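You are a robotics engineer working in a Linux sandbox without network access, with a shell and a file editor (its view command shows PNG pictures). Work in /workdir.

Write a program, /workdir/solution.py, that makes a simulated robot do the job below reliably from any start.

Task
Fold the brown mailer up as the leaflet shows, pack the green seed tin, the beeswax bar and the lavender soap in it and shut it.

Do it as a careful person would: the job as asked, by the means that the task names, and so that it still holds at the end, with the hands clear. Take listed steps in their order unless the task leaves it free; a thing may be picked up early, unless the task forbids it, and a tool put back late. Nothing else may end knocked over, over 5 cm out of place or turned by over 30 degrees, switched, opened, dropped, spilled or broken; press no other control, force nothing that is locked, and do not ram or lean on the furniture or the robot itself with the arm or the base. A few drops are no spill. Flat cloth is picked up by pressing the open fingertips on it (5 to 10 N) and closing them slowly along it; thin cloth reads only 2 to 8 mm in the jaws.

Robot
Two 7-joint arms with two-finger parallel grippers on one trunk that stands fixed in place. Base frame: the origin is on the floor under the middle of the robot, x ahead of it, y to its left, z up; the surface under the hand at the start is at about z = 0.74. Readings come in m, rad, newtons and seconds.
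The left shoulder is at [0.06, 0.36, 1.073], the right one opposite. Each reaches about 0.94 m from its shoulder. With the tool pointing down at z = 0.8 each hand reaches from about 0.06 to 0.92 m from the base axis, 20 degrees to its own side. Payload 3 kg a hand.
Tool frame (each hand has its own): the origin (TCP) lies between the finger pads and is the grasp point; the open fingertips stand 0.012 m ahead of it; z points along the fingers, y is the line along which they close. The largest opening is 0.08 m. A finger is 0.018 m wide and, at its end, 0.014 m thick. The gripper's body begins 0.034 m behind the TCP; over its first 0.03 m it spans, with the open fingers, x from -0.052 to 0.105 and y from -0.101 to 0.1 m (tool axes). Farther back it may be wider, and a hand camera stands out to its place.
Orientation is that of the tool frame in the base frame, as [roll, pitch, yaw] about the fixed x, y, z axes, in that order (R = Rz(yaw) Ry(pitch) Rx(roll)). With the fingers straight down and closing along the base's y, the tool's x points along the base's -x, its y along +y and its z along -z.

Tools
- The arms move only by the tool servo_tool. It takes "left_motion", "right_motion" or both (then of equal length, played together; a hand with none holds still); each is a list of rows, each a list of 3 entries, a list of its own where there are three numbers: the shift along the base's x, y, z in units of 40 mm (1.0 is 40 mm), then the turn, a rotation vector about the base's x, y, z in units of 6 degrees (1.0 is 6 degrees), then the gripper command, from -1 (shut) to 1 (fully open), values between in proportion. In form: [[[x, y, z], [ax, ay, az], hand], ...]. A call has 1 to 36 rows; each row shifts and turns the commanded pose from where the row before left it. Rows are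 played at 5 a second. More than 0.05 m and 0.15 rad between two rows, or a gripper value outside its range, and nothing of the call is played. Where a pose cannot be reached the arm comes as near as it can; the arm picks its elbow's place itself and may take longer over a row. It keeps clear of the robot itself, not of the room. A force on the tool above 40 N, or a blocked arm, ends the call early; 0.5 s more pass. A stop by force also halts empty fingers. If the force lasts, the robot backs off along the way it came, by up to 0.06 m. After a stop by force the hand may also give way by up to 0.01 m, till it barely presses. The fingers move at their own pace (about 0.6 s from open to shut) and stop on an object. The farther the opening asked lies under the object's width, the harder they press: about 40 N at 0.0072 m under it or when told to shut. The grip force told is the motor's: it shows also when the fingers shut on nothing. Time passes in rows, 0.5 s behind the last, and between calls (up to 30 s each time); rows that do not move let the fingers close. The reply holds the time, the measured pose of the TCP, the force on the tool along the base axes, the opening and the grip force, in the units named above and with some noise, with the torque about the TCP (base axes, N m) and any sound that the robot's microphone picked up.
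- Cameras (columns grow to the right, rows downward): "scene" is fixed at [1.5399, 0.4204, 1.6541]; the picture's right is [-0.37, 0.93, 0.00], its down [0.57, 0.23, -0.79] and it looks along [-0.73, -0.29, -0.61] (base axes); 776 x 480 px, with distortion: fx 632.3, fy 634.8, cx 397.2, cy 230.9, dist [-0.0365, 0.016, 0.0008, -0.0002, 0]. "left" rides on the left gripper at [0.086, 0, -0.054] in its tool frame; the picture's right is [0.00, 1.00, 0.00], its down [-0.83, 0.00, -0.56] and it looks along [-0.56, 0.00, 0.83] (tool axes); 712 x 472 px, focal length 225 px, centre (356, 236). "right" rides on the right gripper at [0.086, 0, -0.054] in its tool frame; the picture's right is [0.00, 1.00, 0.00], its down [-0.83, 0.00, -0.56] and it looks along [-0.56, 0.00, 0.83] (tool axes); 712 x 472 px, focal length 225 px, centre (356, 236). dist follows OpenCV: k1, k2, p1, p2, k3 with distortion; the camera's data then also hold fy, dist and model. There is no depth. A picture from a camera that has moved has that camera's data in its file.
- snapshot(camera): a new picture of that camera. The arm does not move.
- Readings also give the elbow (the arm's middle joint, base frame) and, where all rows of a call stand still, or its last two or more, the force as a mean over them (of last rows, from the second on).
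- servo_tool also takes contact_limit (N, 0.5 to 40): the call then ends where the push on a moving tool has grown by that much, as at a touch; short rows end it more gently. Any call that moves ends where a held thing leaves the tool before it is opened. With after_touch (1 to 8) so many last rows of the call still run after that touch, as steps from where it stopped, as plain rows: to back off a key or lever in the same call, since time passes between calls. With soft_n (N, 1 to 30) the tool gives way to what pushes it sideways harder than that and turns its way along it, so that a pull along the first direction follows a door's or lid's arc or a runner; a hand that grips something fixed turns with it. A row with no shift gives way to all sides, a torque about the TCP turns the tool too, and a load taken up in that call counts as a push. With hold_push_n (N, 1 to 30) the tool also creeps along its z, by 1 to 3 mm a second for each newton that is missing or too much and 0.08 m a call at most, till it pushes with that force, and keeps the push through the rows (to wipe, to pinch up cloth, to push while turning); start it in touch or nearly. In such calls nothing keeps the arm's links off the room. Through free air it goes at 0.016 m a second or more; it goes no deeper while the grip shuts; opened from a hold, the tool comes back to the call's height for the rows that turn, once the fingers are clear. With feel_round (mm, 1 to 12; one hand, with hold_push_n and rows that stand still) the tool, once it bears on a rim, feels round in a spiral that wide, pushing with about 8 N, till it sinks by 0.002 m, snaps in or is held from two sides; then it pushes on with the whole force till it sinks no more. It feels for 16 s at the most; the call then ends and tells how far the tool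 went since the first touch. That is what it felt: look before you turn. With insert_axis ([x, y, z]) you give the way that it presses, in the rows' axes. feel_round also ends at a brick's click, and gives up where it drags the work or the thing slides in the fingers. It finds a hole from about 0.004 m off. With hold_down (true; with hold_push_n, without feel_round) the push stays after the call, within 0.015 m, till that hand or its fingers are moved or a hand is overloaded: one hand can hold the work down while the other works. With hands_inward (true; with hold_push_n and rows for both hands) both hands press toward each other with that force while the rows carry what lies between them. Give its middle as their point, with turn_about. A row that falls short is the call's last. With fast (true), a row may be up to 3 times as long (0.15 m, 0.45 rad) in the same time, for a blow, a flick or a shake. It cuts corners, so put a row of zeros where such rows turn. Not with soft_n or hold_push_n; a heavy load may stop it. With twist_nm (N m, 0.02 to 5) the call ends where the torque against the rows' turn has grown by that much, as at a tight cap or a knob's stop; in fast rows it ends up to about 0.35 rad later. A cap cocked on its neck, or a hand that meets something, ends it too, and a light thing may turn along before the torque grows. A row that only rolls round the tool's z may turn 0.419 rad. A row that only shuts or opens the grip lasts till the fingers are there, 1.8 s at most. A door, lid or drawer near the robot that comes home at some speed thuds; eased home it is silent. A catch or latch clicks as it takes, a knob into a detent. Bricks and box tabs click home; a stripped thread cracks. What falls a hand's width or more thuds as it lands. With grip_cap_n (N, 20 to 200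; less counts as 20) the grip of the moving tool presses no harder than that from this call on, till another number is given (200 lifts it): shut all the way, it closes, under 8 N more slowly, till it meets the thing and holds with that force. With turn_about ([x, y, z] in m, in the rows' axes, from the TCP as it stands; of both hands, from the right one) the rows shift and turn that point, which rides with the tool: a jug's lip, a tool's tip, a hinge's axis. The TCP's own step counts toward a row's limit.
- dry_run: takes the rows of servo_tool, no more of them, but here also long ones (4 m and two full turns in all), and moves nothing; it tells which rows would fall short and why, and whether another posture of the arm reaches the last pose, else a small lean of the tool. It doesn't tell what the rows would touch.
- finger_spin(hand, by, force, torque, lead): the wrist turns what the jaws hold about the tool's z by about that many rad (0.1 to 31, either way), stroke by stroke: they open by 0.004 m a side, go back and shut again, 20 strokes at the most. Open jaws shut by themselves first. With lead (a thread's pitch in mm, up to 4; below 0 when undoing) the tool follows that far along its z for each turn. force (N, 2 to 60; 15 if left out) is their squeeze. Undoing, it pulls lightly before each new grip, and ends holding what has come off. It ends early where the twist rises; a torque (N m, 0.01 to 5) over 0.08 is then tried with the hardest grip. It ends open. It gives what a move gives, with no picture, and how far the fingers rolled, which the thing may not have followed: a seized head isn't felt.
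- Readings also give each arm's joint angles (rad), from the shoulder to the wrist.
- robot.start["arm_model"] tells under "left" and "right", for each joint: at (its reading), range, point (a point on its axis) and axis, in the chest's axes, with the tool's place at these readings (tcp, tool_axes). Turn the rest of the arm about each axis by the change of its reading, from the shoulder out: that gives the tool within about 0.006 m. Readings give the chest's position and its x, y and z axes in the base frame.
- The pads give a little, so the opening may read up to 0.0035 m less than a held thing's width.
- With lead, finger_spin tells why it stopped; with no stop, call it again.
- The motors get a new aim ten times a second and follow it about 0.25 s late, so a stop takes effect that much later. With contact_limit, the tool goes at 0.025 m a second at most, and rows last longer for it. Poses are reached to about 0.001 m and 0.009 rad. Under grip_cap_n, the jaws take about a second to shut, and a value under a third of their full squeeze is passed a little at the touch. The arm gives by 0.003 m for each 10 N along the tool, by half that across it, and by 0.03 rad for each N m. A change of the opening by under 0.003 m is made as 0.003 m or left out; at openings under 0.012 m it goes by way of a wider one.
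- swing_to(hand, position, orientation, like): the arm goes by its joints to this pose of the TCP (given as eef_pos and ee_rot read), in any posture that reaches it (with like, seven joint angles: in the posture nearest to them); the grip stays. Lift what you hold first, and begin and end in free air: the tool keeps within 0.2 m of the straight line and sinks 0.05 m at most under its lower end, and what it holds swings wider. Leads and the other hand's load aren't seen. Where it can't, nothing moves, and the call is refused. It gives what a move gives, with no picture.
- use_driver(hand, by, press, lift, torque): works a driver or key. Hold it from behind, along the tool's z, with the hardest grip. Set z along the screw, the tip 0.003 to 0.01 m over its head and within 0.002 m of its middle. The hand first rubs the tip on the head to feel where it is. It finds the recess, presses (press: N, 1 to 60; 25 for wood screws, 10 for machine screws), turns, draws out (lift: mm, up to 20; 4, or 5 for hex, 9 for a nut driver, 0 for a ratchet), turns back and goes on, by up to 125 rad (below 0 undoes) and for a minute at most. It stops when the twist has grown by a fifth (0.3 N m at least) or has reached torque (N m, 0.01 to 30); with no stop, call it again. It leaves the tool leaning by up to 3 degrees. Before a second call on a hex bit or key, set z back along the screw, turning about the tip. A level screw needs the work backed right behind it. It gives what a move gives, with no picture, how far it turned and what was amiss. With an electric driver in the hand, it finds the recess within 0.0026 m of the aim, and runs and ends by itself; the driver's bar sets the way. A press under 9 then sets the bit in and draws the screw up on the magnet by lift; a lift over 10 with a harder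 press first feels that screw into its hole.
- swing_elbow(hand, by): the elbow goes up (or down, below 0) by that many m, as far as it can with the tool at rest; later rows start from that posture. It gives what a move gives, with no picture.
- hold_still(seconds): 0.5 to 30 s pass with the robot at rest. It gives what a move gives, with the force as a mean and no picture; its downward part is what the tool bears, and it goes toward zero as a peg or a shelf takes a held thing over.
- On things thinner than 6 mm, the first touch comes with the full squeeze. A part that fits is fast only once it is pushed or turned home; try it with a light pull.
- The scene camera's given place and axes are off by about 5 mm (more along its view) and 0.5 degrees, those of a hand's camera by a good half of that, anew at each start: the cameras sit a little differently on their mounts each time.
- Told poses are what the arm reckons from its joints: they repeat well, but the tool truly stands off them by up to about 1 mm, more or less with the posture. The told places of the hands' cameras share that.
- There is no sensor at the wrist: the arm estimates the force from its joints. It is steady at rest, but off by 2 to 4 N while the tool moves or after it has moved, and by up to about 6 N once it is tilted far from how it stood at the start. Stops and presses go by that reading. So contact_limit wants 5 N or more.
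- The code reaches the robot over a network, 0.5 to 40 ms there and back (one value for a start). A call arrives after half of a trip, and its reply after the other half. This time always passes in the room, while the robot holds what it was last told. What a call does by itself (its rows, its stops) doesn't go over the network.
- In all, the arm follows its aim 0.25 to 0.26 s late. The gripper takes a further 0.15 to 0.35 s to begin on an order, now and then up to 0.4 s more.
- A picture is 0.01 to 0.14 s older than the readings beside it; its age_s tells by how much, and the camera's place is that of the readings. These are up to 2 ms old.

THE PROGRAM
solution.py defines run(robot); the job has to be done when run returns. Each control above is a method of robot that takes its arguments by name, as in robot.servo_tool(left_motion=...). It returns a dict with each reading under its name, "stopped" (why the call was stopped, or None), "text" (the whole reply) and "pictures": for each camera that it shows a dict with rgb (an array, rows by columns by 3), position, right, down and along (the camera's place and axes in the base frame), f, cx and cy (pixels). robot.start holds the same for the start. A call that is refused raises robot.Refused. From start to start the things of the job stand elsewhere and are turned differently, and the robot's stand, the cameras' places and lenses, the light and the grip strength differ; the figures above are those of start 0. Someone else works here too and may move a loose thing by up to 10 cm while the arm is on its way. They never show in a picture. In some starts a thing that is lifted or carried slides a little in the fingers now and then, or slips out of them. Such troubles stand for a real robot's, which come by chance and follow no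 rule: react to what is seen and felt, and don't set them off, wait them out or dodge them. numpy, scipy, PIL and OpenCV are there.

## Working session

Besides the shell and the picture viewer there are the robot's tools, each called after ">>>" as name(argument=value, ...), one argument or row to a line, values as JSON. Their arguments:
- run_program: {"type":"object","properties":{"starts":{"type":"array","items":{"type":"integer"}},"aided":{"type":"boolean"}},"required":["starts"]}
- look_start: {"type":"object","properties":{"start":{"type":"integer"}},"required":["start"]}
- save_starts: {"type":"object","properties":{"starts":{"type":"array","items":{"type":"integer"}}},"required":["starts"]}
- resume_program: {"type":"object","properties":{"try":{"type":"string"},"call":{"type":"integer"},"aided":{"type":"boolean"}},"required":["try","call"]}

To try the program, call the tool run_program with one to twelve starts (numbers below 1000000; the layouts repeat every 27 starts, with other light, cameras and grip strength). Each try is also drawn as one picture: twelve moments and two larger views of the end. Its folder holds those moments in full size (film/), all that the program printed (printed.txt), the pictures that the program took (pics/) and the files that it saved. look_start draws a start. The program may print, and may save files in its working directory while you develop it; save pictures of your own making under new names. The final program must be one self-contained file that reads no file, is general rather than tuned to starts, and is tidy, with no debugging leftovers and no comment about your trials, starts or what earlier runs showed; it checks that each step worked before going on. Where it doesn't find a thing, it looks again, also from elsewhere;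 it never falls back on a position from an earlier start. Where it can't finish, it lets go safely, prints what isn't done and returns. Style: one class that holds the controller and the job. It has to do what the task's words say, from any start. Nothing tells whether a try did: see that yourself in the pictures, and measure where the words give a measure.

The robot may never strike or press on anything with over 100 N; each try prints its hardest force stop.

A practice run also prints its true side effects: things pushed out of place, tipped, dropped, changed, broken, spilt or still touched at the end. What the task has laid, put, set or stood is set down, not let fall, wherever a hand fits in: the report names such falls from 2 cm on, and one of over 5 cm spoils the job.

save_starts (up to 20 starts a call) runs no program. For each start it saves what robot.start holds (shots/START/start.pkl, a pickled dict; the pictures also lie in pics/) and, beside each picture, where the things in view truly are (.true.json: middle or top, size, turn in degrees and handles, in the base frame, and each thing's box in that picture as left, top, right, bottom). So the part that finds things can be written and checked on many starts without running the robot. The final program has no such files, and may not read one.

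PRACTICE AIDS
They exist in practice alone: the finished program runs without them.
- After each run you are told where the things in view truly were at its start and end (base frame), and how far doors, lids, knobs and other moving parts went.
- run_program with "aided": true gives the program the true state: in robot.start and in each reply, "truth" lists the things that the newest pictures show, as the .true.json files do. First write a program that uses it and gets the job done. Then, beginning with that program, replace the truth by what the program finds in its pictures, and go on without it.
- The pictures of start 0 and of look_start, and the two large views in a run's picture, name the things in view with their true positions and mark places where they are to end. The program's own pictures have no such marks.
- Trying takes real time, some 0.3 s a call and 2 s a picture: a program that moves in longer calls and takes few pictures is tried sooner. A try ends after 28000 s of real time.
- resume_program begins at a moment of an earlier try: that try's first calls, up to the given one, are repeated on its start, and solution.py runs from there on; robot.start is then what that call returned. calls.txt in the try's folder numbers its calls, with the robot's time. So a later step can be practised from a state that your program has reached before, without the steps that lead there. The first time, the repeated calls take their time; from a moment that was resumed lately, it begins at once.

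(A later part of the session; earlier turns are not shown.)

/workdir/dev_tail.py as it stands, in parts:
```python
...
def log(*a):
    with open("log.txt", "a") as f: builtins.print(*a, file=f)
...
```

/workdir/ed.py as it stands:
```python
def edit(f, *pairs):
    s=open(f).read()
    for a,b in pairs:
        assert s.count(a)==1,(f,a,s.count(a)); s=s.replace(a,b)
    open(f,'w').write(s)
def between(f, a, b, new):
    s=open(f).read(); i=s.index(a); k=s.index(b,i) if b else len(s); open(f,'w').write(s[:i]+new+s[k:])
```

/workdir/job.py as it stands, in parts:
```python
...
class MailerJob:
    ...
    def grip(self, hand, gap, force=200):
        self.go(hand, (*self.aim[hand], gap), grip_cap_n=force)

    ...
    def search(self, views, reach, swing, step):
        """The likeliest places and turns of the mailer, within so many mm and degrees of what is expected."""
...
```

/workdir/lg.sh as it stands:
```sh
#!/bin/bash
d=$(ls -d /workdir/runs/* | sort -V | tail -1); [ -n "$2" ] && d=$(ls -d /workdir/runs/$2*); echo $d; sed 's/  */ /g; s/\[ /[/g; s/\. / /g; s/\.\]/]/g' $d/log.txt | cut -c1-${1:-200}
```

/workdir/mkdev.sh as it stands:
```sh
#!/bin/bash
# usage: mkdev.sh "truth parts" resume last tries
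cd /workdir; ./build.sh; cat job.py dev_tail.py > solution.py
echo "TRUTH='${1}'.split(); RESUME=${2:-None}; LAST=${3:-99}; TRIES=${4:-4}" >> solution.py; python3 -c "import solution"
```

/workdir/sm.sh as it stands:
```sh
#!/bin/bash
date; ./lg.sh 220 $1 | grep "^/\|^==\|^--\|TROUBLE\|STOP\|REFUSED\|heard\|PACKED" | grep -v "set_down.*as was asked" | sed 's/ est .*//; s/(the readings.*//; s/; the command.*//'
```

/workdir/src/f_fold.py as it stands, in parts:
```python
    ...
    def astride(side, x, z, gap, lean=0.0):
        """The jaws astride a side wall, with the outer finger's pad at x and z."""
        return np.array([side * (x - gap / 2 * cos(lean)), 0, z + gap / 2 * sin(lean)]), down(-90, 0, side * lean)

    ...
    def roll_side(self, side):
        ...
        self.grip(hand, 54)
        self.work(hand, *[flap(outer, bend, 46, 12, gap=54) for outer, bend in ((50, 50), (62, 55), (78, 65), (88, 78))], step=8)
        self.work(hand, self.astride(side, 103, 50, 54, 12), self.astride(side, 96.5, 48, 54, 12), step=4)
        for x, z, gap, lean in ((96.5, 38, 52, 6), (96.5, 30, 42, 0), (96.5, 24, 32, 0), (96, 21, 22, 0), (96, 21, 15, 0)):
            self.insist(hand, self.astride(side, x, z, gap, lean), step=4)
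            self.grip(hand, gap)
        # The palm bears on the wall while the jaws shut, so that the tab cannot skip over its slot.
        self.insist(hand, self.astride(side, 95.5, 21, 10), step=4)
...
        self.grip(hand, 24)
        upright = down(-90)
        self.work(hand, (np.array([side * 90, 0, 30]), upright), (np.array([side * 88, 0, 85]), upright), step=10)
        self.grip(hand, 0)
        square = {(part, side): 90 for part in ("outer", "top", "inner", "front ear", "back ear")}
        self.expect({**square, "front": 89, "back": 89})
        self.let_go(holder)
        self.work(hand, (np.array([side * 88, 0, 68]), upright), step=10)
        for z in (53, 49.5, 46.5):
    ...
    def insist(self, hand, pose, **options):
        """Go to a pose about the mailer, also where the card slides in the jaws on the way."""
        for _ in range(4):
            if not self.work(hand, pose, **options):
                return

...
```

```bash
cd /workdir && for d in runs/084*; do echo "## $d"; grep "\[o[0-9]\|== .* locking\|TROUBLE" $d/log.txt | sed 's/<tried:[0-9]*//; s/stopped in row//; s/; the commanded.*//' | cut -c1-220; done
```

```text
## runs/084_start116
== step 8 locking the left wall at call 350
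  388 705s insist:1680<roll_side:1654 l [-83.6  -0.2  21.7] e[ 1.4 -0.2  0.7] F[ 1.7 -1.2 -0.3] g32.3 lfe=90 liw=57 [o88.8 t97.0 i57.2 x60.68 z8.54] 
  389 706s grip:450<roll_side:1655 l [-85.5   0.1  21.9] e[-0.5  0.1  0.9] F[ 0.3 -1.4  0.4] g20.3 lwt=72 liw=95 y=178 [o88.9 t72.5 i94.8 x73.70 z6.92] STOP  1 (left hand): the held thing left the tool
  390 707s insist:1680<roll_side:1654 l [-88.   -0.3  20.6] e[ 0.5 -0.3 -0.4] F[ 3.  -2.1 -1.7] g22.5 lbe=89 lwt=81 liw=87 x=614 y=180 [o88.9 t81.0 i87.1 x74.26 z5.74] 
  391 708s grip:450<roll_side:1655 l [-87.6   0.2  20.7] e[ 0.9  0.2 -0.3] F[ 0.7 -1.5 -1. ] g14.5 lwt=74 liw=99 [o89.3 t73.5 i99.2 x79.15 z5.68] STOP  1 (left hand): the held thing left the tool
  392 709s insist:1680<roll_side:1657 l [-89.1  -0.5  20.7] e[ 1.4 -0.5 -0.3] F[ 3.3 -1.4 -1. ] g14.5  [o89.3 t73.5 i99.2 x79.15 z5.68] 
  393 711s insist:1680<roll_side:1658 l [-88.4   1.4  16.2] e[2.1 1.4 5.2] F[ 3.2 -3.5  8.5] g14.9  [o89.3 t73.5 i99.3 x79.25 z5.67] 
  394 712s grip:450<roll_side:1659 l [-89.2   1.2  16.2] e[1.3 1.2 5.2] F[ 2.2 -4.3  8.7] g13.3 lwt=72 liw=103 [o89.4 t71.7 i102.8 x81.07 z5.65] 
  395 713s insist:1680<roll_side:1660 l [-89.3   1.3  16.2] e[ 1.2  1.3 12.2] F[  2.  -10.3  24.6] g13.2  [o89.5 t71.5 i103.2 x81.28 z5.63] 
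  396 716s grip:450<roll_side:1661 l [-89.4   1.5  16.3] e[ 1.1  1.5 12.3] F[-0.1 -0.5 -1. ] g24.3 lwt=77 [o89.6 t76.7 i102.4 x85.65 z4.75] 
  397 718s roll_side:1663 l [-87.7  -0.3  85.6] e[ 0.3 -0.3  0.6] F[-0.2 -0.4 -1.8] g24.3 fw=87 lwt=81 liw=98 tilt=2 heard: click [o89.6 t81.4 i97.9 x85.75 z4.19] 
  404 730s roll_side:1674 l [-88.1   0.1 100.3] e[-0.1  0.1  0.3] F[ 0.6 -1.6 -2.5] g0.0  [o89.5 t91.3 i88.0 x85.66 z3.01] 
== ok locking the left wall tries 1 real 249s
== step 9 locking the right wall at call 409
  417 744s grip:450<take_hold:1271<roll_side:1626 l [-56.1 -53.3  38.2] e[-0.1 -1.   0.2] F[0.2 0.4 0.1] g2.9  [o89.5 t91.3 i88.0 x85.66 z3.01] 
  437 781s insist:1680<roll_side:1654 r [85.2  0.1 21.8] e[0.2 0.1 0.8] F[-0.8  1.9  1.2] g32.5 riw=57 [o90.3 t98.7 i57.1 x62.12 z6.86] 
  438 782s grip:450<roll_side:1655 r [84.8  0.1 22. ] e[-0.2  0.1  1. ] F[-1.3  0.7  0.3] g22.6 rfe=89 rbe=89 row=89 riw=63 [o89.0 t97.5 i63.2 x66.85 z5.81] 
  439 783s insist:1680<roll_side:1654 r [86.2 -0.4 22.6] e[-2.3 -0.4  1.6] F[-4.4  0.2 -0.3] g22.3 y=178 [o89.0 t97.5 i63.2 x66.85 z5.81] 
  440 784s grip:450<roll_side:1655 r [89.2  1.2 23.1] e[0.7 1.2 2.1] F[-1.5  0.2 -1.4] g15.4 rwt=71 riw=104 y=181 [o89.5 t71.3 i103.5 x81.39 z5.65] STOP  1 (right hand): the held thing left the tool
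  441 785s insist:1680<roll_side:1657 r [89.7  0.4 22.8] e[-0.8  0.4  1.8] F[-2.3  0.5  0. ] g15.6  [o89.5 t71.4 i103.5 x81.49 z5.62] 
  442 787s insist:1680<roll_side:1658 r [89.2  0.4 16. ] e[-1.3  0.4  5. ] F[-1.4 -1.8  9. ] g15.4  [o89.5 t71.4 i103.4 x81.39 z5.63] 
  443 788s grip:450<roll_side:1659 r [89.2  0.6 16. ] e[-1.3  0.6  5. ] F[-1.5 -2.6  7.6] g11.2 riw=106 [o89.7 t70.5 i106.5 x83.69 z5.53] 
  444 790s insist:1680<roll_side:1660 r [89.1  1.  16.2] e[-1.4  1.  12.2] F[ 4.  -7.4 21.1] g11.2  [o89.7 t70.5 i106.7 x83.90 z5.52] 
  445 792s grip:450<roll_side:1661 r [88.9  1.5 16.2] e[-1.6  1.5 12.2] F[ 0.1  0.3 -1.7] g24.4 rwt=77 riw=102 [o89.6 t77.2 i101.9 x85.64 z4.69] 
  446 794s roll_side:1663 r [88.2 -0.4 86.4] e[ 0.2 -0.4  1.4] F[-0.2  0.4 -0.5] g24.4 rwt=80 riw=99 heard: click [o89.6 t80.5 i98.7 x85.66 z4.30] 
  448 796s grip:450<let_go:476<roll_side:1667 l [-56.6 -50.7  38.3] e[-0.6  0.3  0.3] F[ 0.9  1.5 -2. ] g29.8  [o89.5 t91.2 i88.0 x85.56 z3.03] 
  449 798s let_go:477<roll_side:1667 l [-81.9 -51.6  81.3] e[-0.9  0.1 -0. ] F[-0.   0.2 -1.6] g29.8  [o89.5 t91.2 i88.0 x85.56 z3.03] 
  453 806s roll_side:1674 r [ 88.5   0.3 100.6] e[0.5 0.3 0.6] F[ 1.1  0.6 -0.8] g0.0  [o89.5 t89.3 i90.0 x85.66 z3.25] 
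== ok locking the right wall tries 1 real 171s
## runs/084_start62
== step 8 locking the left wall at call 294
  332 609s insist:1680<roll_side:1654 l [-84.1  -0.5  21.6] e[ 0.9 -0.5  0.6] F[ 2.1 -1.   2.3] g33.3 liw=56 [o89.0 t97.7 i56.5 x60.68 z8.34] 
  333 610s grip:450<roll_side:1655 l [-85.2  -0.1  21.7] e[-0.2 -0.1  0.7] F[-1.2 -2.1  2.6] g16.5 lwt=76 liw=93 [o90.2 t76.1 i92.8 x75.16 z5.75] STOP  1 (left hand): the held thing left the tool
  334 611s insist:1680<roll_side:1654 l [-87.9   0.3  20.6] e[ 0.6  0.3 -0.4] F[3.9 0.7 0.3] g22.4 lbe=89 lwt=82 liw=86 [o88.9 t81.5 i86.2 x73.84 z5.78] 
  335 612s grip:450<roll_side:1655 l [-89.   -0.   20.9] e[-0.5 -0.  -0.1] F[ 0.7  0.2 -0.9] g9.2 lwt=69 liw=111 [o90.0 t69.0 i111.0 x86.86 z5.57] STOP  1 (left hand): the held thing left the tool
  336 613s insist:1680<roll_side:1657 l [-89.8   0.3  21. ] e[0.7 0.3 0. ] F[ 2.9 -0.   0.1] g15.5 lwt=71 liw=105 [o89.5 t70.9 i104.6 x82.13 z5.63] 
  337 615s insist:1680<roll_side:1658 l [-89.4   1.   16.5] e[1.1 1.  5.5] F[ 2.2 -1.4 11.5] g15.5  [o89.5 t70.9 i104.6 x82.13 z5.63] 
  338 616s grip:450<roll_side:1659 l [-89.5   1.1  16.5] e[1.  1.1 5.5] F[ 2.9 -2.9 11.1] g10.3 liw=108 [o89.8 t70.3 i108.1 x85.15 z5.48] 
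  339 618s insist:1680<roll_side:1660 l [-89.5   1.1  16.5] e[ 1.   1.1 12.5] F[ 2.1 -9.5 26.9] g10.1  [o89.8 t70.3 i108.3 x85.36 z5.47] 
  340 619s grip:450<roll_side:1661 l [-89.6   1.6  15.8] e[ 0.9  1.6 11.8] F[ 1.1 -1.2  1.1] g24.3 lwt=79 liw=100 [o89.6 t79.4 i99.8 x85.69 z4.43] 
  341 621s roll_side:1663 l [-88.3   0.3  85.7] e[-0.3  0.3  0.7] F[-0.4 -2.2 -1. ] g24.3 fw=87 lwt=81 liw=98 heard: click [o89.6 t80.9 i98.3 x85.66 z4.25] 
  348 632s roll_side:1674 l [-88.4   0.  100.4] e[-0.4  0.   0.4] F[-2.  -0.3 -1.4] g0.0  [o89.5 t91.4 i87.8 x85.56 z3.00] 
== ok locking the left wall tries 1 real 289s
== step 9 locking the right wall at call 353
  361 646s grip:450<take_hold:1271<roll_side:1626 l [-56.2 -52.3  38.1] e[-0.2  0.8  0.1] F[-0.9 -0.8  3.6] g2.9  [o89.5 t91.4 i87.8 x85.56 z3.00] 
  381 683s insist:1680<roll_side:1654 r [85.  -1.9 21.5] e[-0.  -1.9  0.5] F[-2.1 -0.5  2. ] g32.4 rfe=94 rbe=94 riw=56 [o90.3 t98.9 i56.2 x61.46 z7.12] 
  382 685s grip:450<roll_side:1655 r [85.4 -1.3 21.6] e[ 0.4 -1.3  0.6] F[-2.5 -1.7  0.6] g22.2 rfe=89 rbe=89 row=89 rwt=82 riw=82 [o88.7 t82.2 i81.9 x70.24 z6.70] STOP  1 (right hand): the held thing left the tool
  383 686s insist:1680<roll_side:1654 r [87.5 -0.3 21.7] e[-1.  -0.3  0.7] F[-3.1 -1.8 -1. ] g22.4 rwt=84 [o88.9 t83.7 i83.0 x72.80 z5.75] 
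  384 687s grip:450<roll_side:1655 r [87.5 -0.2 21.8] e[-1.  -0.2  0.8] F[-3.6 -1.4 -1. ] g16.5 rwt=78 riw=92 [o89.0 t77.8 i91.9 x75.96 z5.76] 
  385 687s insist:1680<roll_side:1657 r [88.6 -0.5 22.2] e[-1.9 -0.5  1.2] F[-4.8 -1.9 -0.4] g15.9 riw=94 [o89.1 t76.5 i94.0 x76.80 z5.74] 
  386 689s insist:1680<roll_side:1658 r [87.9  0.8 18.8] e[-2.6  0.8  7.8] F[-3.8 -3.4  9. ] g16.3  [o89.1 t76.5 i94.1 x76.91 z5.72] 
  387 691s grip:450<roll_side:1659 r [90.2  1.3 17.3] e[-0.3  1.3  6.3] F[-0.7 -2.8 11. ] g9.3 riw=104 [o89.7 t76.8 i103.5 x86.89 z4.71] 
  388 692s insist:1680<roll_side:1660 r [89.8  1.4 16.8] e[-0.7  1.4 12.8] F[ 3.2 -8.4 22.1] g9.3 rwt=80 riw=100 heard: click [o90.1 t80.4 i100.0 x86.91 z4.24] 
  389 694s grip:450<roll_side:1661 r [89.4  1.3 16.9] e[-1.1  1.3 12.9] F[-0.8 -0.9 -0.5] g24.4 riw=98 [o89.6 t81.1 i98.1 x85.65 z4.23] 
  390 696s roll_side:1663 r [88.3  0.3 86. ] e[0.3 0.3 1. ] F[ 0.2 -1.4  0.4] g24.4  [o89.6 t81.5 i97.7 x85.64 z4.18] 
  392 699s grip:450<let_go:476<roll_side:1667 l [-56.8 -53.   37.9] e[-1.   0.4 -0.1] F[-0.   0.4  0.6] g29.9  [o89.5 t91.4 i87.9 x85.66 z3.00] 
  393 700s let_go:477<roll_side:1667 l [-81.6 -54.1  81.2] e[-0.8  0.6 -0.1] F[ 1.7 -2.6  0.7] g29.9  [o89.5 t91.4 i87.9 x85.66 z3.00] 
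  397 707s roll_side:1674 r [ 88.6   0.2 100.4] e[0.6 0.2 0.4] F[-0.4 -0.2 -1.5] g0.0  [o89.5 t88.7 i90.6 x85.67 z3.33] 
== ok locking the right wall tries 1 real 178s
```

```bash
cd /workdir
cat > /tmp/e4.py <<'EOF'
from ed import edit
edit("src/f_fold.py",
 ('''        self.insist(hand, self.astride(side, 95.5, 11, 10), step=2)
        self.grip(hand, 0, 20)
        self.insist(hand, self.astride(side, 95.5, 4, 10), step=1.5)
''','''        self.insist(hand, self.astride(side, 95.5, 12, 10), step=2)
        for force in (20, 28, 36):
            self.grip(hand, 0, force)
        self.insist(hand, self.astride(side, 95.5, 5, 10), step=1.5)
'''))
EOF
PYTHONPATH=.:$PYTHONPATH python3 /tmp/e4.py && ./mkdev.sh "" None 9 3 && cat > lk.sh <<'EOF'
#!/bin/bash
for d in /workdir/runs/$1*; do echo "## $(basename $d)"; grep "\[o[0-9]\|== [oF].* locking\|TROUBLE" $d/log.txt | python3 -c "
import sys,re
out=[]
for l in sys.stdin:
    m=re.search(r'(\w+):\d+\S* ([lr]) \[(.*?)\] e\[.*?\] F\[(.*?)\] g([\d.]+).*\[o\S+ t(\S+) i\S+ x(\S+) z(\S+)\]',l)
    if not m:
        if 'locking' in l or 'roll_side' in l: print(' '.join(out)); out=[]; print('   ',l.strip()[:150])
        continue
    if float(m[7])>72 and 'let_go' not in l and 'take_hold' not in l: out.append(f\"[{m[1][0]} z{float(m[3].split()[2]):.0f} F{float(m[4].split()[2]):.0f} g{float(m[5]):.1f} {float(m[7]):.1f}/{float(m[8]):.1f}{' CLICK' if 'click' in l else ''}{' STOP' if 'STOP' in l else ''}]\")
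"; done
EOF
chmod +x lk.sh
```

```text
(no output)
```

>>> run_program(
  starts=[116,62,0,66],
  aided=true,
)

```text
start 116: the program ran to its end; ended at 698 s after 393 calls; force stops 1, the hardest at 40 N; side effects: none; picture: runs/085_start116/film.png
truly, at the start (base frame, m): brown mailer middle [0.523, 0.143, 0.741], turned -135.0 degrees; green seed tin middle [0.846, 0.244, 0.748], turned 173.0 degrees; brown mailer inside top [0.526, 0.14, 0.743], turned -135.0 degrees; beeswax bar middle [0.805, 0.146, 0.748], turned -177.0 degrees; lavender soap middle [0.285, 0.121, 0.749], turned 9.0 degrees; brown mailer right back ear middle [0.499, 0.008, 0.741], turned to 0.0 degrees (shut 90.0, open 0.0); brown mailer right lid wing middle [0.562, -0.043, 0.741], turned to 0.0 degrees (shut 90.0, open 0.0); brown mailer right wall top middle [0.413, 0.034, 0.741], turned to -0.0 degrees (shut 90.0, open 0.0); brown mailer right inner wall middle [0.391, 0.012, 0.741], turned to -0.0 degrees (shut 90.0, open 0.0); brown mailer right outer wall middle [0.436, 0.057, 0.741], turned to -0.0 degrees (shut 90.0, open 0.0); brown mailer back wall middle [0.58, 0.086, 0.741], turned to -0.0 degrees (shut 90.0, open 0.0); mailer leaflet middle [0.65, -0.26, 0.873], turned 178.0 degrees; brown mailer lid middle [0.635, 0.03, 0.741], turned to -0.0 degrees (shut 90.0, open 0.0); brown mailer right front ear middle [0.388, 0.12, 0.741], turned to -0.0 degrees (shut 90.0, open 0.0); brown mailer tuck flap middle [0.688, -0.024, 0.741], turned to -0.0 degrees (shut 90.0, open 0.0); brown mailer left front ear middle [0.547, 0.278, 0.741], turned to -0.0 degrees (shut 90.0, open 0.0)
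truly, at the end (base frame, m): brown mailer middle [0.614, 0.177, 0.741], turned -93.0 degrees; green seed tin middle [0.34, -0.048, 0.748], turned 143.0 degrees; brown mailer inside top [0.618, 0.177, 0.743], turned -93.0 degrees; beeswax bar middle [0.291, 0.029, 0.748], turned -177.0 degrees; lavender soap middle [0.285, 0.121, 0.749], turned 9.0 degrees; brown mailer right lid wing middle [0.68, 0.07, 0.845], turned to -1.4 degrees (shut 90.0, open 0.0); brown mailer left lid wing middle [0.692, 0.276, 0.846], turned to -0.1 degrees (shut 90.0, open 0.0); brown mailer right wall top middle [0.609, 0.087, 0.8], turned to 88.7 degrees (shut 90.0, open 0.0); brown mailer left wall top middle [0.619, 0.267, 0.799], turned to 92.9 degrees (shut 90.0, open 0.0); brown mailer tuck flap middle [0.716, 0.171, 0.914], turned to -1.1 degrees (shut 90.0, open 0.0); brown mailer right outer wall middle [0.608, 0.084, 0.771], turned to 89.5 degrees (shut 90.0, open 0.0); brown mailer right inner wall middle [0.609, 0.091, 0.771], turned to 90.6 degrees (shut 90.0, open 0.0); brown mailer left outer wall middle [0.619, 0.27, 0.771], turned to 89.5 degrees (shut 90.0, open 0.0); brown mailer left inner wall middle [0.619, 0.263, 0.771], turned to 86.4 degrees (shut 90.0, open 0.0); brown mailer lid middle [0.686, 0.173, 0.845], turned to -22.6 degrees (shut 90.0, open 0.0); mailer leaflet middle [0.65, -0.26, 0.873], turned 178.0 degrees
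truly, parts that move: brown mailer right back ear turns from 90 (shut) to 0 (open) degrees: 0 at the start, -52.2 to 165 on the way, 90 at the end; brown mailer right lid wing turns from 90 (shut) to 0 (open) degrees: 0 at the start, -1.8 to 0.1 on the way, -1.4 at the end; brown mailer right wall top turns from 90 (shut) to 0 (open) degrees: -0 at the start, -0 to 99 on the way, 88.7 at the end; brown mailer right inner wall turns from 90 (shut) to 0 (open) degrees: -0 at the start, -0 to 107.6 on the way, 90.6 at the end; brown mailer right outer wall turns from 90 (shut) to 0 (open) degrees: -0 at the start, -0 to 90.6 on the way, 89.5 at the end; brown mailer back wall turns from 90 (shut) to 0 (open) degrees: -0 at the start, -0 to 154.4 on the way, 89.2 at the end; brown mailer lid turns from 90 (shut) to 0 (open) degrees: -0 at the start, -49.8 to 0.7 on the way, -22.6 at the end; brown mailer right front ear turns from 90 (shut) to 0 (open) degrees: -0 at the start, -20.6 to 163.7 on the way, 90 at the end
Not done: folding the right wing, folding the left wing, folding the tuck flap, packing the green seed tin, packing the beeswax bar, packing the lavender soap, shutting the lid

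start 62: the program ran to its end; ended at 704 s after 413 calls; force stops 1, the hardest at 40 N; side effects: none; picture: runs/085_start62/film.png
truly, at the start (base frame, m): brown mailer middle [0.523, 0.143, 0.741], turned -135.0 degrees; green seed tin middle [0.845, 0.244, 0.748], turned 173.0 degrees; brown mailer inside top [0.526, 0.14, 0.743], turned -135.0 degrees; beeswax bar middle [0.805, 0.147, 0.748], turned -176.0 degrees; lavender soap middle [0.285, 0.121, 0.749], turned 9.0 degrees; brown mailer tuck flap middle [0.688, -0.024, 0.741], turned to -0.0 degrees (shut 90.0, open 0.0); brown mailer right lid wing middle [0.562, -0.043, 0.741], turned to 0.0 degrees (shut 90.0, open 0.0); brown mailer lid middle [0.635, 0.03, 0.741], turned to -0.0 degrees (shut 90.0, open 0.0); mailer leaflet middle [0.65, -0.26, 0.873], turned 178.0 degrees; brown mailer left front ear middle [0.547, 0.278, 0.741], turned to -0.0 degrees (shut 90.0, open 0.0); brown mailer back wall middle [0.58, 0.086, 0.741], turned to -0.0 degrees (shut 90.0, open 0.0); brown mailer right back ear middle [0.499, 0.008, 0.741], turned to 0.0 degrees (shut 90.0, open 0.0); brown mailer front wall middle [0.467, 0.2, 0.741], turned to 0.0 degrees (shut 90.0, open 0.0); brown mailer left lid wing middle [0.709, 0.102, 0.741], turned to 0.0 degrees (shut 90.0, open 0.0); brown mailer left outer wall middle [0.61, 0.229, 0.741], turned to -0.0 degrees (shut 90.0, open 0.0); brown mailer left wall top middle [0.633, 0.252, 0.741], turned to -0.0 degrees (shut 90.0, open 0.0)
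truly, at the end (base frame, m): brown mailer middle [0.616, 0.183, 0.741], turned -91.0 degrees; green seed tin middle [0.346, -0.049, 0.748], turned 143.0 degrees; brown mailer inside top [0.62, 0.183, 0.743], turned -91.0 degrees; beeswax bar middle [0.297, 0.03, 0.748], turned -177.0 degrees; lavender soap middle [0.285, 0.121, 0.749], turned 9.0 degrees; brown mailer right lid wing middle [0.685, 0.079, 0.846], turned to -1.0 degrees (shut 90.0, open 0.0); brown mailer left lid wing middle [0.688, 0.285, 0.846], turned to 0.3 degrees (shut 90.0, open 0.0); brown mailer right wall top middle [0.614, 0.093, 0.799], turned to 90.5 degrees (shut 90.0, open 0.0); brown mailer left wall top middle [0.617, 0.273, 0.799], turned to 93.9 degrees (shut 90.0, open 0.0); brown mailer tuck flap middle [0.714, 0.182, 0.916], turned to -1.1 degrees (shut 90.0, open 0.0); brown mailer right outer wall middle [0.614, 0.09, 0.771], turned to 89.5 degrees (shut 90.0, open 0.0); brown mailer left outer wall middle [0.617, 0.277, 0.771], turned to 89.5 degrees (shut 90.0, open 0.0); brown mailer right inner wall middle [0.614, 0.097, 0.771], turned to 88.8 degrees (shut 90.0, open 0.0); brown mailer left inner wall middle [0.617, 0.27, 0.771], turned to 85.4 degrees (shut 90.0, open 0.0); brown mailer lid middle [0.686, 0.182, 0.846], turned to -20.9 degrees (shut 90.0, open 0.0); brown mailer front wall middle [0.564, 0.184, 0.77], turned to 89.3 degrees (shut 90.0, open 0.0)
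truly, parts that move: brown mailer tuck flap turns from 90 (shut) to 0 (open) degrees: -0 at the start, -1.2 to 0.1 on the way, -1.1 at the end; brown mailer right lid wing turns from 90 (shut) to 0 (open) degrees: 0 at the start, -1.1 to 0.1 on the way, -1 at the end; brown mailer lid turns from 90 (shut) to 0 (open) degrees: -0 at the start, -46.7 to 1 on the way, -20.9 at the end; brown mailer left front ear turns from 90 (shut) to 0 (open) degrees: -0 at the start, -18.4 to 161.7 on the way, 89.4 at the end; brown mailer back wall turns from 90 (shut) to 0 (open) degrees: -0 at the start, -0 to 152.8 on the way, 89.2 at the end; brown mailer right back ear turns from 90 (shut) to 0 (open) degrees: 0 at the start, -46.4 to 164.4 on the way, 90 at the end; brown mailer front wall turns from 90 (shut) to 0 (open) degrees: 0 at the start, 0 to 144.6 on the way, 89.3 at the end; brown mailer left lid wing turns from 90 (shut) to 0 (open) degrees: 0 at the start, 0 to 0.3 on the way, 0.3 at the end
Not done: folding the right wing, folding the left wing, folding the tuck flap, packing the green seed tin, packing the beeswax bar, packing the lavender soap, shutting the lid

start 0: the program ran to its end; ended at 827 s after 486 calls; force stops 3, the hardest at 59 N; side effects: none; picture: runs/085_start0/film.png
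truly, at the start (base frame, m): brown mailer middle [0.638, -0.013, 0.741], turned 174.0 degrees; green seed tin middle [0.896, -0.129, 0.748], turned -173.0 degrees; brown mailer inside top [0.637, -0.017, 0.743], turned 174.0 degrees; beeswax bar middle [0.81, -0.166, 0.748], turned -101.0 degrees; lavender soap middle [0.43, 0.097, 0.749], turned -162.0 degrees; mailer leaflet middle [0.482, -0.362, 0.873], turned 177.0 degrees; brown mailer right front ear middle [0.533, 0.077, 0.741], turned to -0.0 degrees (shut 90.0, open 0.0); brown mailer right wall top middle [0.483, 0.002, 0.741], turned to -0.0 degrees (shut 90.0, open 0.0); brown mailer right outer wall middle [0.516, -0.001, 0.741], turned to -0.0 degrees (shut 90.0, open 0.0); brown mailer right inner wall middle [0.452, 0.006, 0.741], turned to -0.0 degrees (shut 90.0, open 0.0); brown mailer front wall middle [0.645, 0.067, 0.741], turned to 0.0 degrees (shut 90.0, open 0.0); brown mailer right lid wing middle [0.519, -0.162, 0.741], turned to 0.0 degrees (shut 90.0, open 0.0); brown mailer tuck flap middle [0.615, -0.246, 0.741], turned to -0.0 degrees (shut 90.0, open 0.0); brown mailer lid middle [0.622, -0.171, 0.741], turned to -0.0 degrees (shut 90.0, open 0.0); brown mailer right back ear middle [0.518, -0.08, 0.741], turned to 0.0 degrees (shut 90.0, open 0.0); brown mailer back wall middle [0.63, -0.093, 0.741], turned to -0.0 degrees (shut 90.0, open 0.0)
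truly, at the end (base frame, m): brown mailer middle [0.613, 0.071, 0.741], turned -91.0 degrees; green seed tin middle [0.293, -0.057, 0.748], turned -173.0 degrees; brown mailer inside top [0.617, 0.07, 0.743], turned -91.0 degrees; beeswax bar middle [0.336, -0.139, 0.748], turned -101.0 degrees; lavender soap middle [0.294, 0.109, 0.749], turned -162.0 degrees; brown mailer right inner wall middle [0.611, -0.04, 0.816], turned to 17.0 degrees (shut 90.0, open 0.0); brown mailer right lid wing middle [0.682, -0.034, 0.846], turned to -0.7 degrees (shut 90.0, open 0.0); brown mailer left lid wing middle [0.687, 0.172, 0.846], turned to 0.3 degrees (shut 90.0, open 0.0); brown mailer right wall top middle [0.61, -0.057, 0.79], turned to 57.1 degrees (shut 90.0, open 0.0); brown mailer left wall top middle [0.616, 0.161, 0.799], turned to 92.6 degrees (shut 90.0, open 0.0); brown mailer tuck flap middle [0.712, 0.068, 0.916], turned to -1.0 degrees (shut 90.0, open 0.0); brown mailer right front ear middle [0.582, -0.019, 0.769], turned to 89.1 degrees (shut 90.0, open 0.0); brown mailer right outer wall middle [0.611, -0.041, 0.764], turned to 51.8 degrees (shut 90.0, open 0.0); brown mailer left outer wall middle [0.616, 0.164, 0.771], turned to 89.5 degrees (shut 90.0, open 0.0); brown mailer left inner wall middle [0.615, 0.157, 0.771], turned to 86.6 degrees (shut 90.0, open 0.0); mailer leaflet middle [0.482, -0.362, 0.873], turned 177.0 degrees
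truly, parts that move: brown mailer right front ear turns from 90 (shut) to 0 (open) degrees: -0 at the start, -20.7 to 163 on the way, 89.1 at the end; brown mailer right wall top turns from 90 (shut) to 0 (open) degrees: -0 at the start, -0.6 to 98.9 on the way, 57.1 at the end; brown mailer right outer wall turns from 90 (shut) to 0 (open) degrees: -0 at the start, -0 to 90.6 on the way, 51.8 at the end; brown mailer right inner wall turns from 90 (shut) to 0 (open) degrees: -0 at the start, -0.5 to 35.8 on the way, 17 at the end; brown mailer front wall turns from 90 (shut) to 0 (open) degrees: 0 at the start, 0 to 145.5 on the way, 89.9 at the end; brown mailer right lid wing turns from 90 (shut) to 0 (open) degrees: 0 at the start, -0.9 to 0.1 on the way, -0.7 at the end; brown mailer tuck flap turns from 90 (shut) to 0 (open) degrees: -0 at the start, -1.1 to -0 on the way, -1 at the end; brown mailer lid turns from 90 (shut) to 0 (open) degrees: -0 at the start, -47.7 to 0.8 on the way, -20.6 at the end
locking the right wall: stopped in row 1 (left hand): the force on the tool passed its limit at 59 N (the readings are from after the stop); the commanded pose is now the measured one
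locking the right wall: stopped in row 4 (right hand): the force on the tool passed its limit at 40 N (the readings are from after the stop); the commanded pose is now the measured one
locking the right wall: stopped in row 4 (right hand): the force on the tool passed its limit at 42 N (the readings are from after the stop); the commanded pose is now the measured one
Not done: locking the right wall, folding the right wing, folding the left wing, folding the tuck flap, packing the green seed tin, packing the beeswax bar, packing the lavender soap, shutting the lid

start 66: the program ran to its end; ended at 707 s after 414 calls; force stops 0; side effects: none; picture: runs/085_start66/film.png
truly, at the start (base frame, m): brown mailer middle [0.65, 0.282, 0.741], turned -72.0 degrees; green seed tin middle [0.644, 0.582, 0.748], turned 119.0 degrees; brown mailer inside top [0.654, 0.283, 0.743], turned -72.0 degrees; beeswax bar middle [0.755, 0.548, 0.748], turned 91.0 degrees; lavender soap middle [0.618, -0.024, 0.749], turned 4.0 degrees; brown mailer left inner wall middle [0.592, 0.459, 0.741], turned to -0.0 degrees (shut 90.0, open 0.0); brown mailer left front ear middle [0.54, 0.364, 0.741], turned to -0.0 degrees (shut 90.0, open 0.0); brown mailer left wall top middle [0.602, 0.429, 0.741], turned to -0.0 degrees (shut 90.0, open 0.0); brown mailer left outer wall middle [0.612, 0.398, 0.741], turned to -0.0 degrees (shut 90.0, open 0.0); brass wing nut middle [0.628, 0.685, 0.764], turned -90.0 degrees; oak stave middle [0.612, 0.767, 0.8], turned -180.0 degrees; brown mailer left back ear middle [0.69, 0.413, 0.741], turned to 0.0 degrees (shut 90.0, open 0.0); brown mailer right front ear middle [0.61, 0.15, 0.741], turned to -0.0 degrees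 (shut 90.0, open 0.0); brass wing nut middle [0.68, 0.685, 0.764], turned -90.0 degrees; brown mailer front wall middle [0.574, 0.257, 0.741], turned to 0.0 degrees (shut 90.0, open 0.0); black spacer tube middle [0.735, 0.685, 0.802], turned -90.0 degrees
truly, at the end (base frame, m): brown mailer middle [0.655, 0.172, 0.741], turned -90.0 degrees; green seed tin middle [0.644, 0.582, 0.748], turned 119.0 degrees; brown mailer inside top [0.659, 0.172, 0.743], turned -90.0 degrees; beeswax bar middle [0.755, 0.548, 0.748], turned 91.0 degrees; lavender soap middle [0.785, -0.129, 0.749], turned 5.0 degrees; brown mailer left lid wing middle [0.725, 0.275, 0.846], turned to 0.5 degrees (shut 90.0, open 0.0); brown mailer right lid wing middle [0.725, 0.069, 0.846], turned to -0.8 degrees (shut 90.0, open 0.0); brown mailer left wall top middle [0.655, 0.262, 0.799], turned to 91.0 degrees (shut 90.0, open 0.0); brown mailer right wall top middle [0.655, 0.082, 0.8], turned to 90.0 degrees (shut 90.0, open 0.0); brown mailer left outer wall middle [0.655, 0.266, 0.771], turned to 89.5 degrees (shut 90.0, open 0.0); brown mailer right outer wall middle [0.655, 0.079, 0.771], turned to 89.5 degrees (shut 90.0, open 0.0); brown mailer tuck flap middle [0.753, 0.172, 0.916], turned to -0.8 degrees (shut 90.0, open 0.0); brown mailer left inner wall middle [0.655, 0.259, 0.771], turned to 88.3 degrees (shut 90.0, open 0.0); brown mailer right inner wall middle [0.655, 0.086, 0.771], turned to 89.3 degrees (shut 90.0, open 0.0); brown mailer lid middle [0.725, 0.172, 0.846], turned to -20.6 degrees (shut 90.0, open 0.0); brown mailer front wall middle [0.603, 0.172, 0.77], turned to 89.4 degrees (shut 90.0, open 0.0)
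truly, parts that move: brown mailer left inner wall turns from 90 (shut) to 0 (open) degrees: -0 at the start, -0.7 to 102 on the way, 88.3 at the end; brown mailer left front ear turns from 90 (shut) to 0 (open) degrees: -0 at the start, -19.7 to 163.7 on the way, 89.4 at the end; brown mailer left wall top turns from 90 (shut) to 0 (open) degrees: -0 at the start, -1.3 to 93.5 on the way, 91 at the end; brown mailer left outer wall turns from 90 (shut) to 0 (open) degrees: -0 at the start, -0.1 to 90.6 on the way, 89.5 at the end; brown mailer left back ear turns from 90 (shut) to 0 (open) degrees: 0 at the start, -32.5 to 163.6 on the way, 89.4 at the end; brown mailer right front ear turns from 90 (shut) to 0 (open) degrees: -0 at the start, -19.7 to 164.6 on the way, 90 at the end; brown mailer front wall turns from 90 (shut) to 0 (open) degrees: 0 at the start, 0 to 145.1 on the way, 89.4 at the end; brown mailer right inner wall turns from 90 (shut) to 0 (open) degrees: -0 at the start, -0 to 110.1 on the way, 89.3 at the end
making room: stopped in row 6 (right hand): the held thing left the tool; the commanded pose is now the measured one
Not done: folding the right wing, folding the left wing, folding the tuck flap, packing the green seed tin, packing the beeswax bar, packing the lavender soap, shutting the lid
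```

```bash
cd /workdir && ./lk.sh 085
```

```text
## 085_start0
[i z21 F1 g22.0 74.0/5.8] [g z21 F1 g16.0 77.3/5.7] [i z21 F1 g16.0 77.3/5.7] [i z17 F11 g16.4 77.3/5.7] [g z17 F13 g12.6 81.8/5.6] [g z17 F12 g12.0 82.5/5.6] [g z17 F11 g9.2 86.8/5.2] [i z17 F28 g9.2 86.9/5.1] [g z17 F1 g24.2 85.6/4.7] [r z85 F-0 g24.2 85.7/4.3 CLICK] [r z99 F1 g0.0 85.7/2.8]
    == ok locking the left wall tries 1 real 234s

    TROUBLE RuntimeError('stopped in row 1 (left hand): the force on the tool passed its limit at 59 N (the readings are from after the stop); the command

    TROUBLE RuntimeError('stopped in row 4 (right hand): the force on the tool passed its limit at 40 N (the readings are from after the stop); the comman

    TROUBLE RuntimeError('stopped in row 4 (right hand): the force on the tool passed its limit at 42 N (the readings are from after the stop); the comman

    == FAILED locking the right wall tries 4 real 252s
## 085_start116
[g z22 F-1 g16.6 75.7/5.7] [i z21 F0 g16.6 75.7/5.7] [i z18 F13 g16.3 76.8/5.7] [g z17 F8 g9.5 86.9/4.5] [g z17 F10 g9.5 86.9/4.4] [g z17 F8 g9.3 86.9/4.4] [i z16 F24 g9.3 86.9/4.4] [g z16 F-2 g24.3 85.6/4.4] [r z86 F-2 g24.3 85.6/4.2 CLICK] [r z100 F-3 g0.0 85.7/2.8]
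    == ok locking the left wall tries 1 real 215s
[g z22 F-2 g15.3 81.9/5.6 STOP] [i z22 F-0 g15.4 82.0/5.6] [i z16 F8 g15.4 82.0/5.6] [g z16 F7 g10.9 84.3/5.5] [g z16 F7 g10.5 84.7/5.5] [g z16 F8 g9.2 86.9/5.1] [i z16 F20 g9.2 86.9/5.1] [g z16 F-1 g24.1 85.6/4.7] [r z85 F-2 g24.1 85.7/4.4] [r z100 F-2 g0.0 85.7/3.3]
    == ok locking the right wall tries 1 real 142s
## 085_start62
[g z22 F2 g17.2 75.0/5.8] [i z21 F1 g17.0 75.4/5.7] [i z19 F15 g17.0 76.0/5.7] [g z16 F10 g9.3 86.9/4.2 CLICK] [g z16 F11 g9.3 86.9/4.2] [g z16 F10 g9.3 86.9/4.2] [i z16 F26 g9.3 87.0/4.2] [g z16 F1 g24.3 85.7/4.2] [r z85 F-1 g24.3 85.7/4.2] [r z100 F-2 g0.0 85.7/2.7]
    == ok locking the left wall tries 1 real 224s
[i z22 F1 g22.6 72.3/5.8] [g z22 F0 g15.9 76.6/5.7] [i z22 F1 g15.9 76.7/5.7] [i z19 F10 g16.4 76.6/5.7] [g z18 F10 g9.3 86.8/4.8] [g z18 F10 g9.3 86.8/4.8] [g z18 F9 g9.3 86.8/4.8] [i z17 F21 g9.3 86.9/4.7] [g z17 F-0 g24.4 85.6/4.5] [r z86 F-1 g24.4 85.6/4.1 CLICK] [r z100 F-0 g0.0 85.7/3.1]
    == ok locking the right wall tries 1 real 137s
## 085_start66
[g z21 F1 g15.4 85.6/4.7 STOP] [i z22 F1 g15.4 85.6/4.7] [i z15 F7 g15.4 85.6/4.1 CLICK] [g z15 F8 g9.3 86.9/3.8] [g z15 F9 g9.3 86.9/3.7] [g z15 F4 g9.3 86.9/3.7] [i z15 F24 g9.3 86.9/3.6] [g z15 F-0 g24.3 85.6/3.7] [r z86 F-1 g24.3 85.6/3.7] [r z101 F-1 g0.0 85.7/3.0]
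    == ok locking the left wall tries 1 real 214s
[g z22 F4 g16.0 75.9/5.7] [i z22 F5 g16.0 76.2/5.7] [i z20 F15 g16.3 76.5/5.7] [g z20 F13 g9.9 85.6/5.6] [g z19 F16 g9.3 86.9/5.1] [g z19 F13 g9.3 86.9/5.1] [i z19 F27 g9.3 86.9/5.0] [g z19 F1 g24.3 85.6/4.6] [r z86 F0 g24.3 85.6/4.4] [r z100 F-1 g0.0 85.7/3.2]
    == ok locking the right wall tries 1 real 155s
```

```bash
cd /workdir; ls runs | tail -8; ./sm.sh 085_start0 | tail -30; cat runs/085_start0/calls.txt | tail -40
```

```text
082_start116
083_start62
084_start116
084_start62
085_start0
085_start116
085_start62
085_start66
-- raising the front wall: fw=79 x=562 y=-23 yaw=3 tinX=293 tinY=-57 barX=336 barY=-139 soapX=294 soapY=109 leafletX=482 leafletY=-362
== ok raising the front wall tries 1 real 75s
== step 4 creasing the back wall at call 190
-- creasing the back wall: fw=38 bw=47 x=561 y=-4 yaw=3 tinX=293 tinY=-57 barX=336 barY=-139 soapX=294 soapY=109 leafletX=482 leafletY=-362
== ok creasing the back wall tries 1 real 87s
== step 5 standing both walls up at call 220
-- standing both walls up: fw=87 bw=88 lid=-22 rfe=-9 rbe=-23 lfe=-9 lbe=-23 x=562 y=-2 yaw=3 tinX=293 tinY=-57 barX=336 barY=-139 soapX=294 soapY=109 leafletX=482 leafletY=-362
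== ok standing both walls up tries 1 real 79s
== step 6 folding the right ears in at call 248
-- folding the right ears in: fw=86 bw=70 lid=-21 rfe=97 rbe=96 lfe=-9 lbe=-23 x=613 y=73 yaw=-88 tinX=293 tinY=-57 barX=336 barY=-139 soapX=294 soapY=109 leafletX=482 leafletY=-362
== ok folding the right ears in tries 1 real 151s
== step 7 folding the left ears in at call 295
-- folding the left ears in: fw=86 bw=71 lid=-21 rfe=97 rbe=96 lfe=97 lbe=97 x=614 y=71 yaw=-90 tinX=293 tinY=-57 barX=336 barY=-139 soapX=294 soapY=109 leafletX=482 leafletY=-362
== ok folding the left ears in tries 1 real 145s
== step 8 locking the left wall at call 325
 364 638s grip:450<roll_side:1655<tried:1853 l [-84.5 -0.7 21.5] e[0.5 -0.7 0.5] F[1.2 0.7 1.4] g22.1 lwt=78 liw=86 [o88.6 t78.0 i85.5 x69.75 z7.41] STOP stopped in row 1 (left hand): the held thing left the tool; the co
 374 651s roll_side:1664<tried:1853 l [-88 0.2 84.7] e[-0 0.2 -0.3] F[0.2 -0.4 -0.1] g24.2 fw=87 lwt=81 liw=99 heard: click [o89.6 t80.6 i98.6 x85.66 z4.29] 
-- locking the left wall: fw=88 bw=88 lid=-21 rfe=97 rbe=96 lfe=90 lbe=90 low=90 lwt=93 liw=86 x=614 y=69 yaw=-93 tinX=293 tinY=-57 barX=336 barY=-139 soapX=294 soapY=109 leafletX=482 leafletY=-362
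== ok locking the left wall tries 1 real 234s
== step 9 locking the right wall at call 386
 411 711s grip:450<roll_side:1655<tried:1853 r [74.3 0.2 31.7] e[-1.2 0.2 1.7] F[-1 -1 2] g42.1 rfe=89 rbe=89 row=88 riw=36 y=72 STOP stopped in row 1 (left hand): the force on the tool passed its limit at 59 N (the read
TROUBLE RuntimeError('stopped in row 1 (left hand): the force on the tool passed its limit at 59 N 
-- locking the right wall: fw=89 bw=89 lid=-21 rfe=89 rbe=89 row=88 rwt=98 riw=36 lfe=90 lbe=89 low=90 lwt=93 liw=87 x=615 y=72 yaw=-92 tinX=293 tinY=-57 barX=336 barY=-139 soapX=294 soapY=109 leafletX=482 leafletY=-362 
 441 757s insist:1681<roll_side:1654<tried:1853 r [68.8 2.7 64 ] e[-1.9 2.7 23.2] F[0.6 -0.1 4.8] g53.6 row=81 rwt=84 STOP stopped in row 4 (right hand): the force on the tool passed its limit at 40 N 
TROUBLE RuntimeError('stopped in row 4 (right hand): the force on the tool passed its limit at 40 N 
-- locking the right wall: fw=90 bw=89 lid=-21 rfe=89 rbe=89 row=81 rwt=84 riw=17 lfe=90 lbe=89 low=90 lwt=93 liw=87 x=614 y=70 yaw=-91 tinX=293 tinY=-57 barX=336 barY=-139 soapX=294 soapY=109 leafletX=482 leafletY=-362 
 471 803s insist:1681<roll_side:1654<tried:1853 r [67.4 2.3 63.8] e[-3.2 2.3 23.1] F[2.5 0.3 4.3] g53.8 row=81 rwt=83 riw=17 STOP stopped in row 4 (right hand): the force on the tool passed its limit at 42 N (the reading
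TROUBLE RuntimeError('stopped in row 4 (right hand): the force on the tool passed its limit at 42 N 
-- locking the right wall: fw=90 bw=89 lid=-21 rfe=89 rbe=89 row=81 rwt=83 riw=17 lfe=90 lbe=89 low=90 lwt=93 liw=87 x=614 y=71 yaw=-91 tinX=293 tinY=-57 barX=336 barY=-139 soapX=294 soapY=109 leafletX=482 leafletY=-362 
== FAILED locking the right wall tries 4 real 252s
447 767.1 s servo_tool
448 769.2 s servo_tool
449 770.7 s servo_tool
450 772.9 s servo_tool
451 775.0 s servo_tool
452 777.8 s swing_to
453 779.3 s swing_to
454 779.3 s snapshot
455 779.3 s snapshot
456 779.3 s snapshot
457 783.3 s swing_to
458 784.5 s servo_tool
459 784.5 s snapshot
460 784.6 s snapshot
461 784.6 s snapshot
462 786.3 s servo_tool
463 788.2 s servo_tool
464 789.5 s servo_tool
465 791.9 s swing_to
466 793.8 s servo_tool
467 795.1 s servo_tool
468 795.8 s servo_tool
469 799.9 s servo_tool
470 801.8 s servo_tool
471 803.4 s servo_tool
472 804.1 s servo_tool
473 805.6 s hold_still
474 807.6 s servo_tool
475 809.7 s servo_tool
476 813.2 s servo_tool
477 814.2 s servo_tool
478 816.3 s servo_tool
479 817.8 s servo_tool
480 819.9 s servo_tool
481 822.8 s servo_tool
482 825.6 s swing_to
483 827.0 s swing_to
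484 827.0 s snapshot
485 827.1 s snapshot
486 827.1 s snapshot
```

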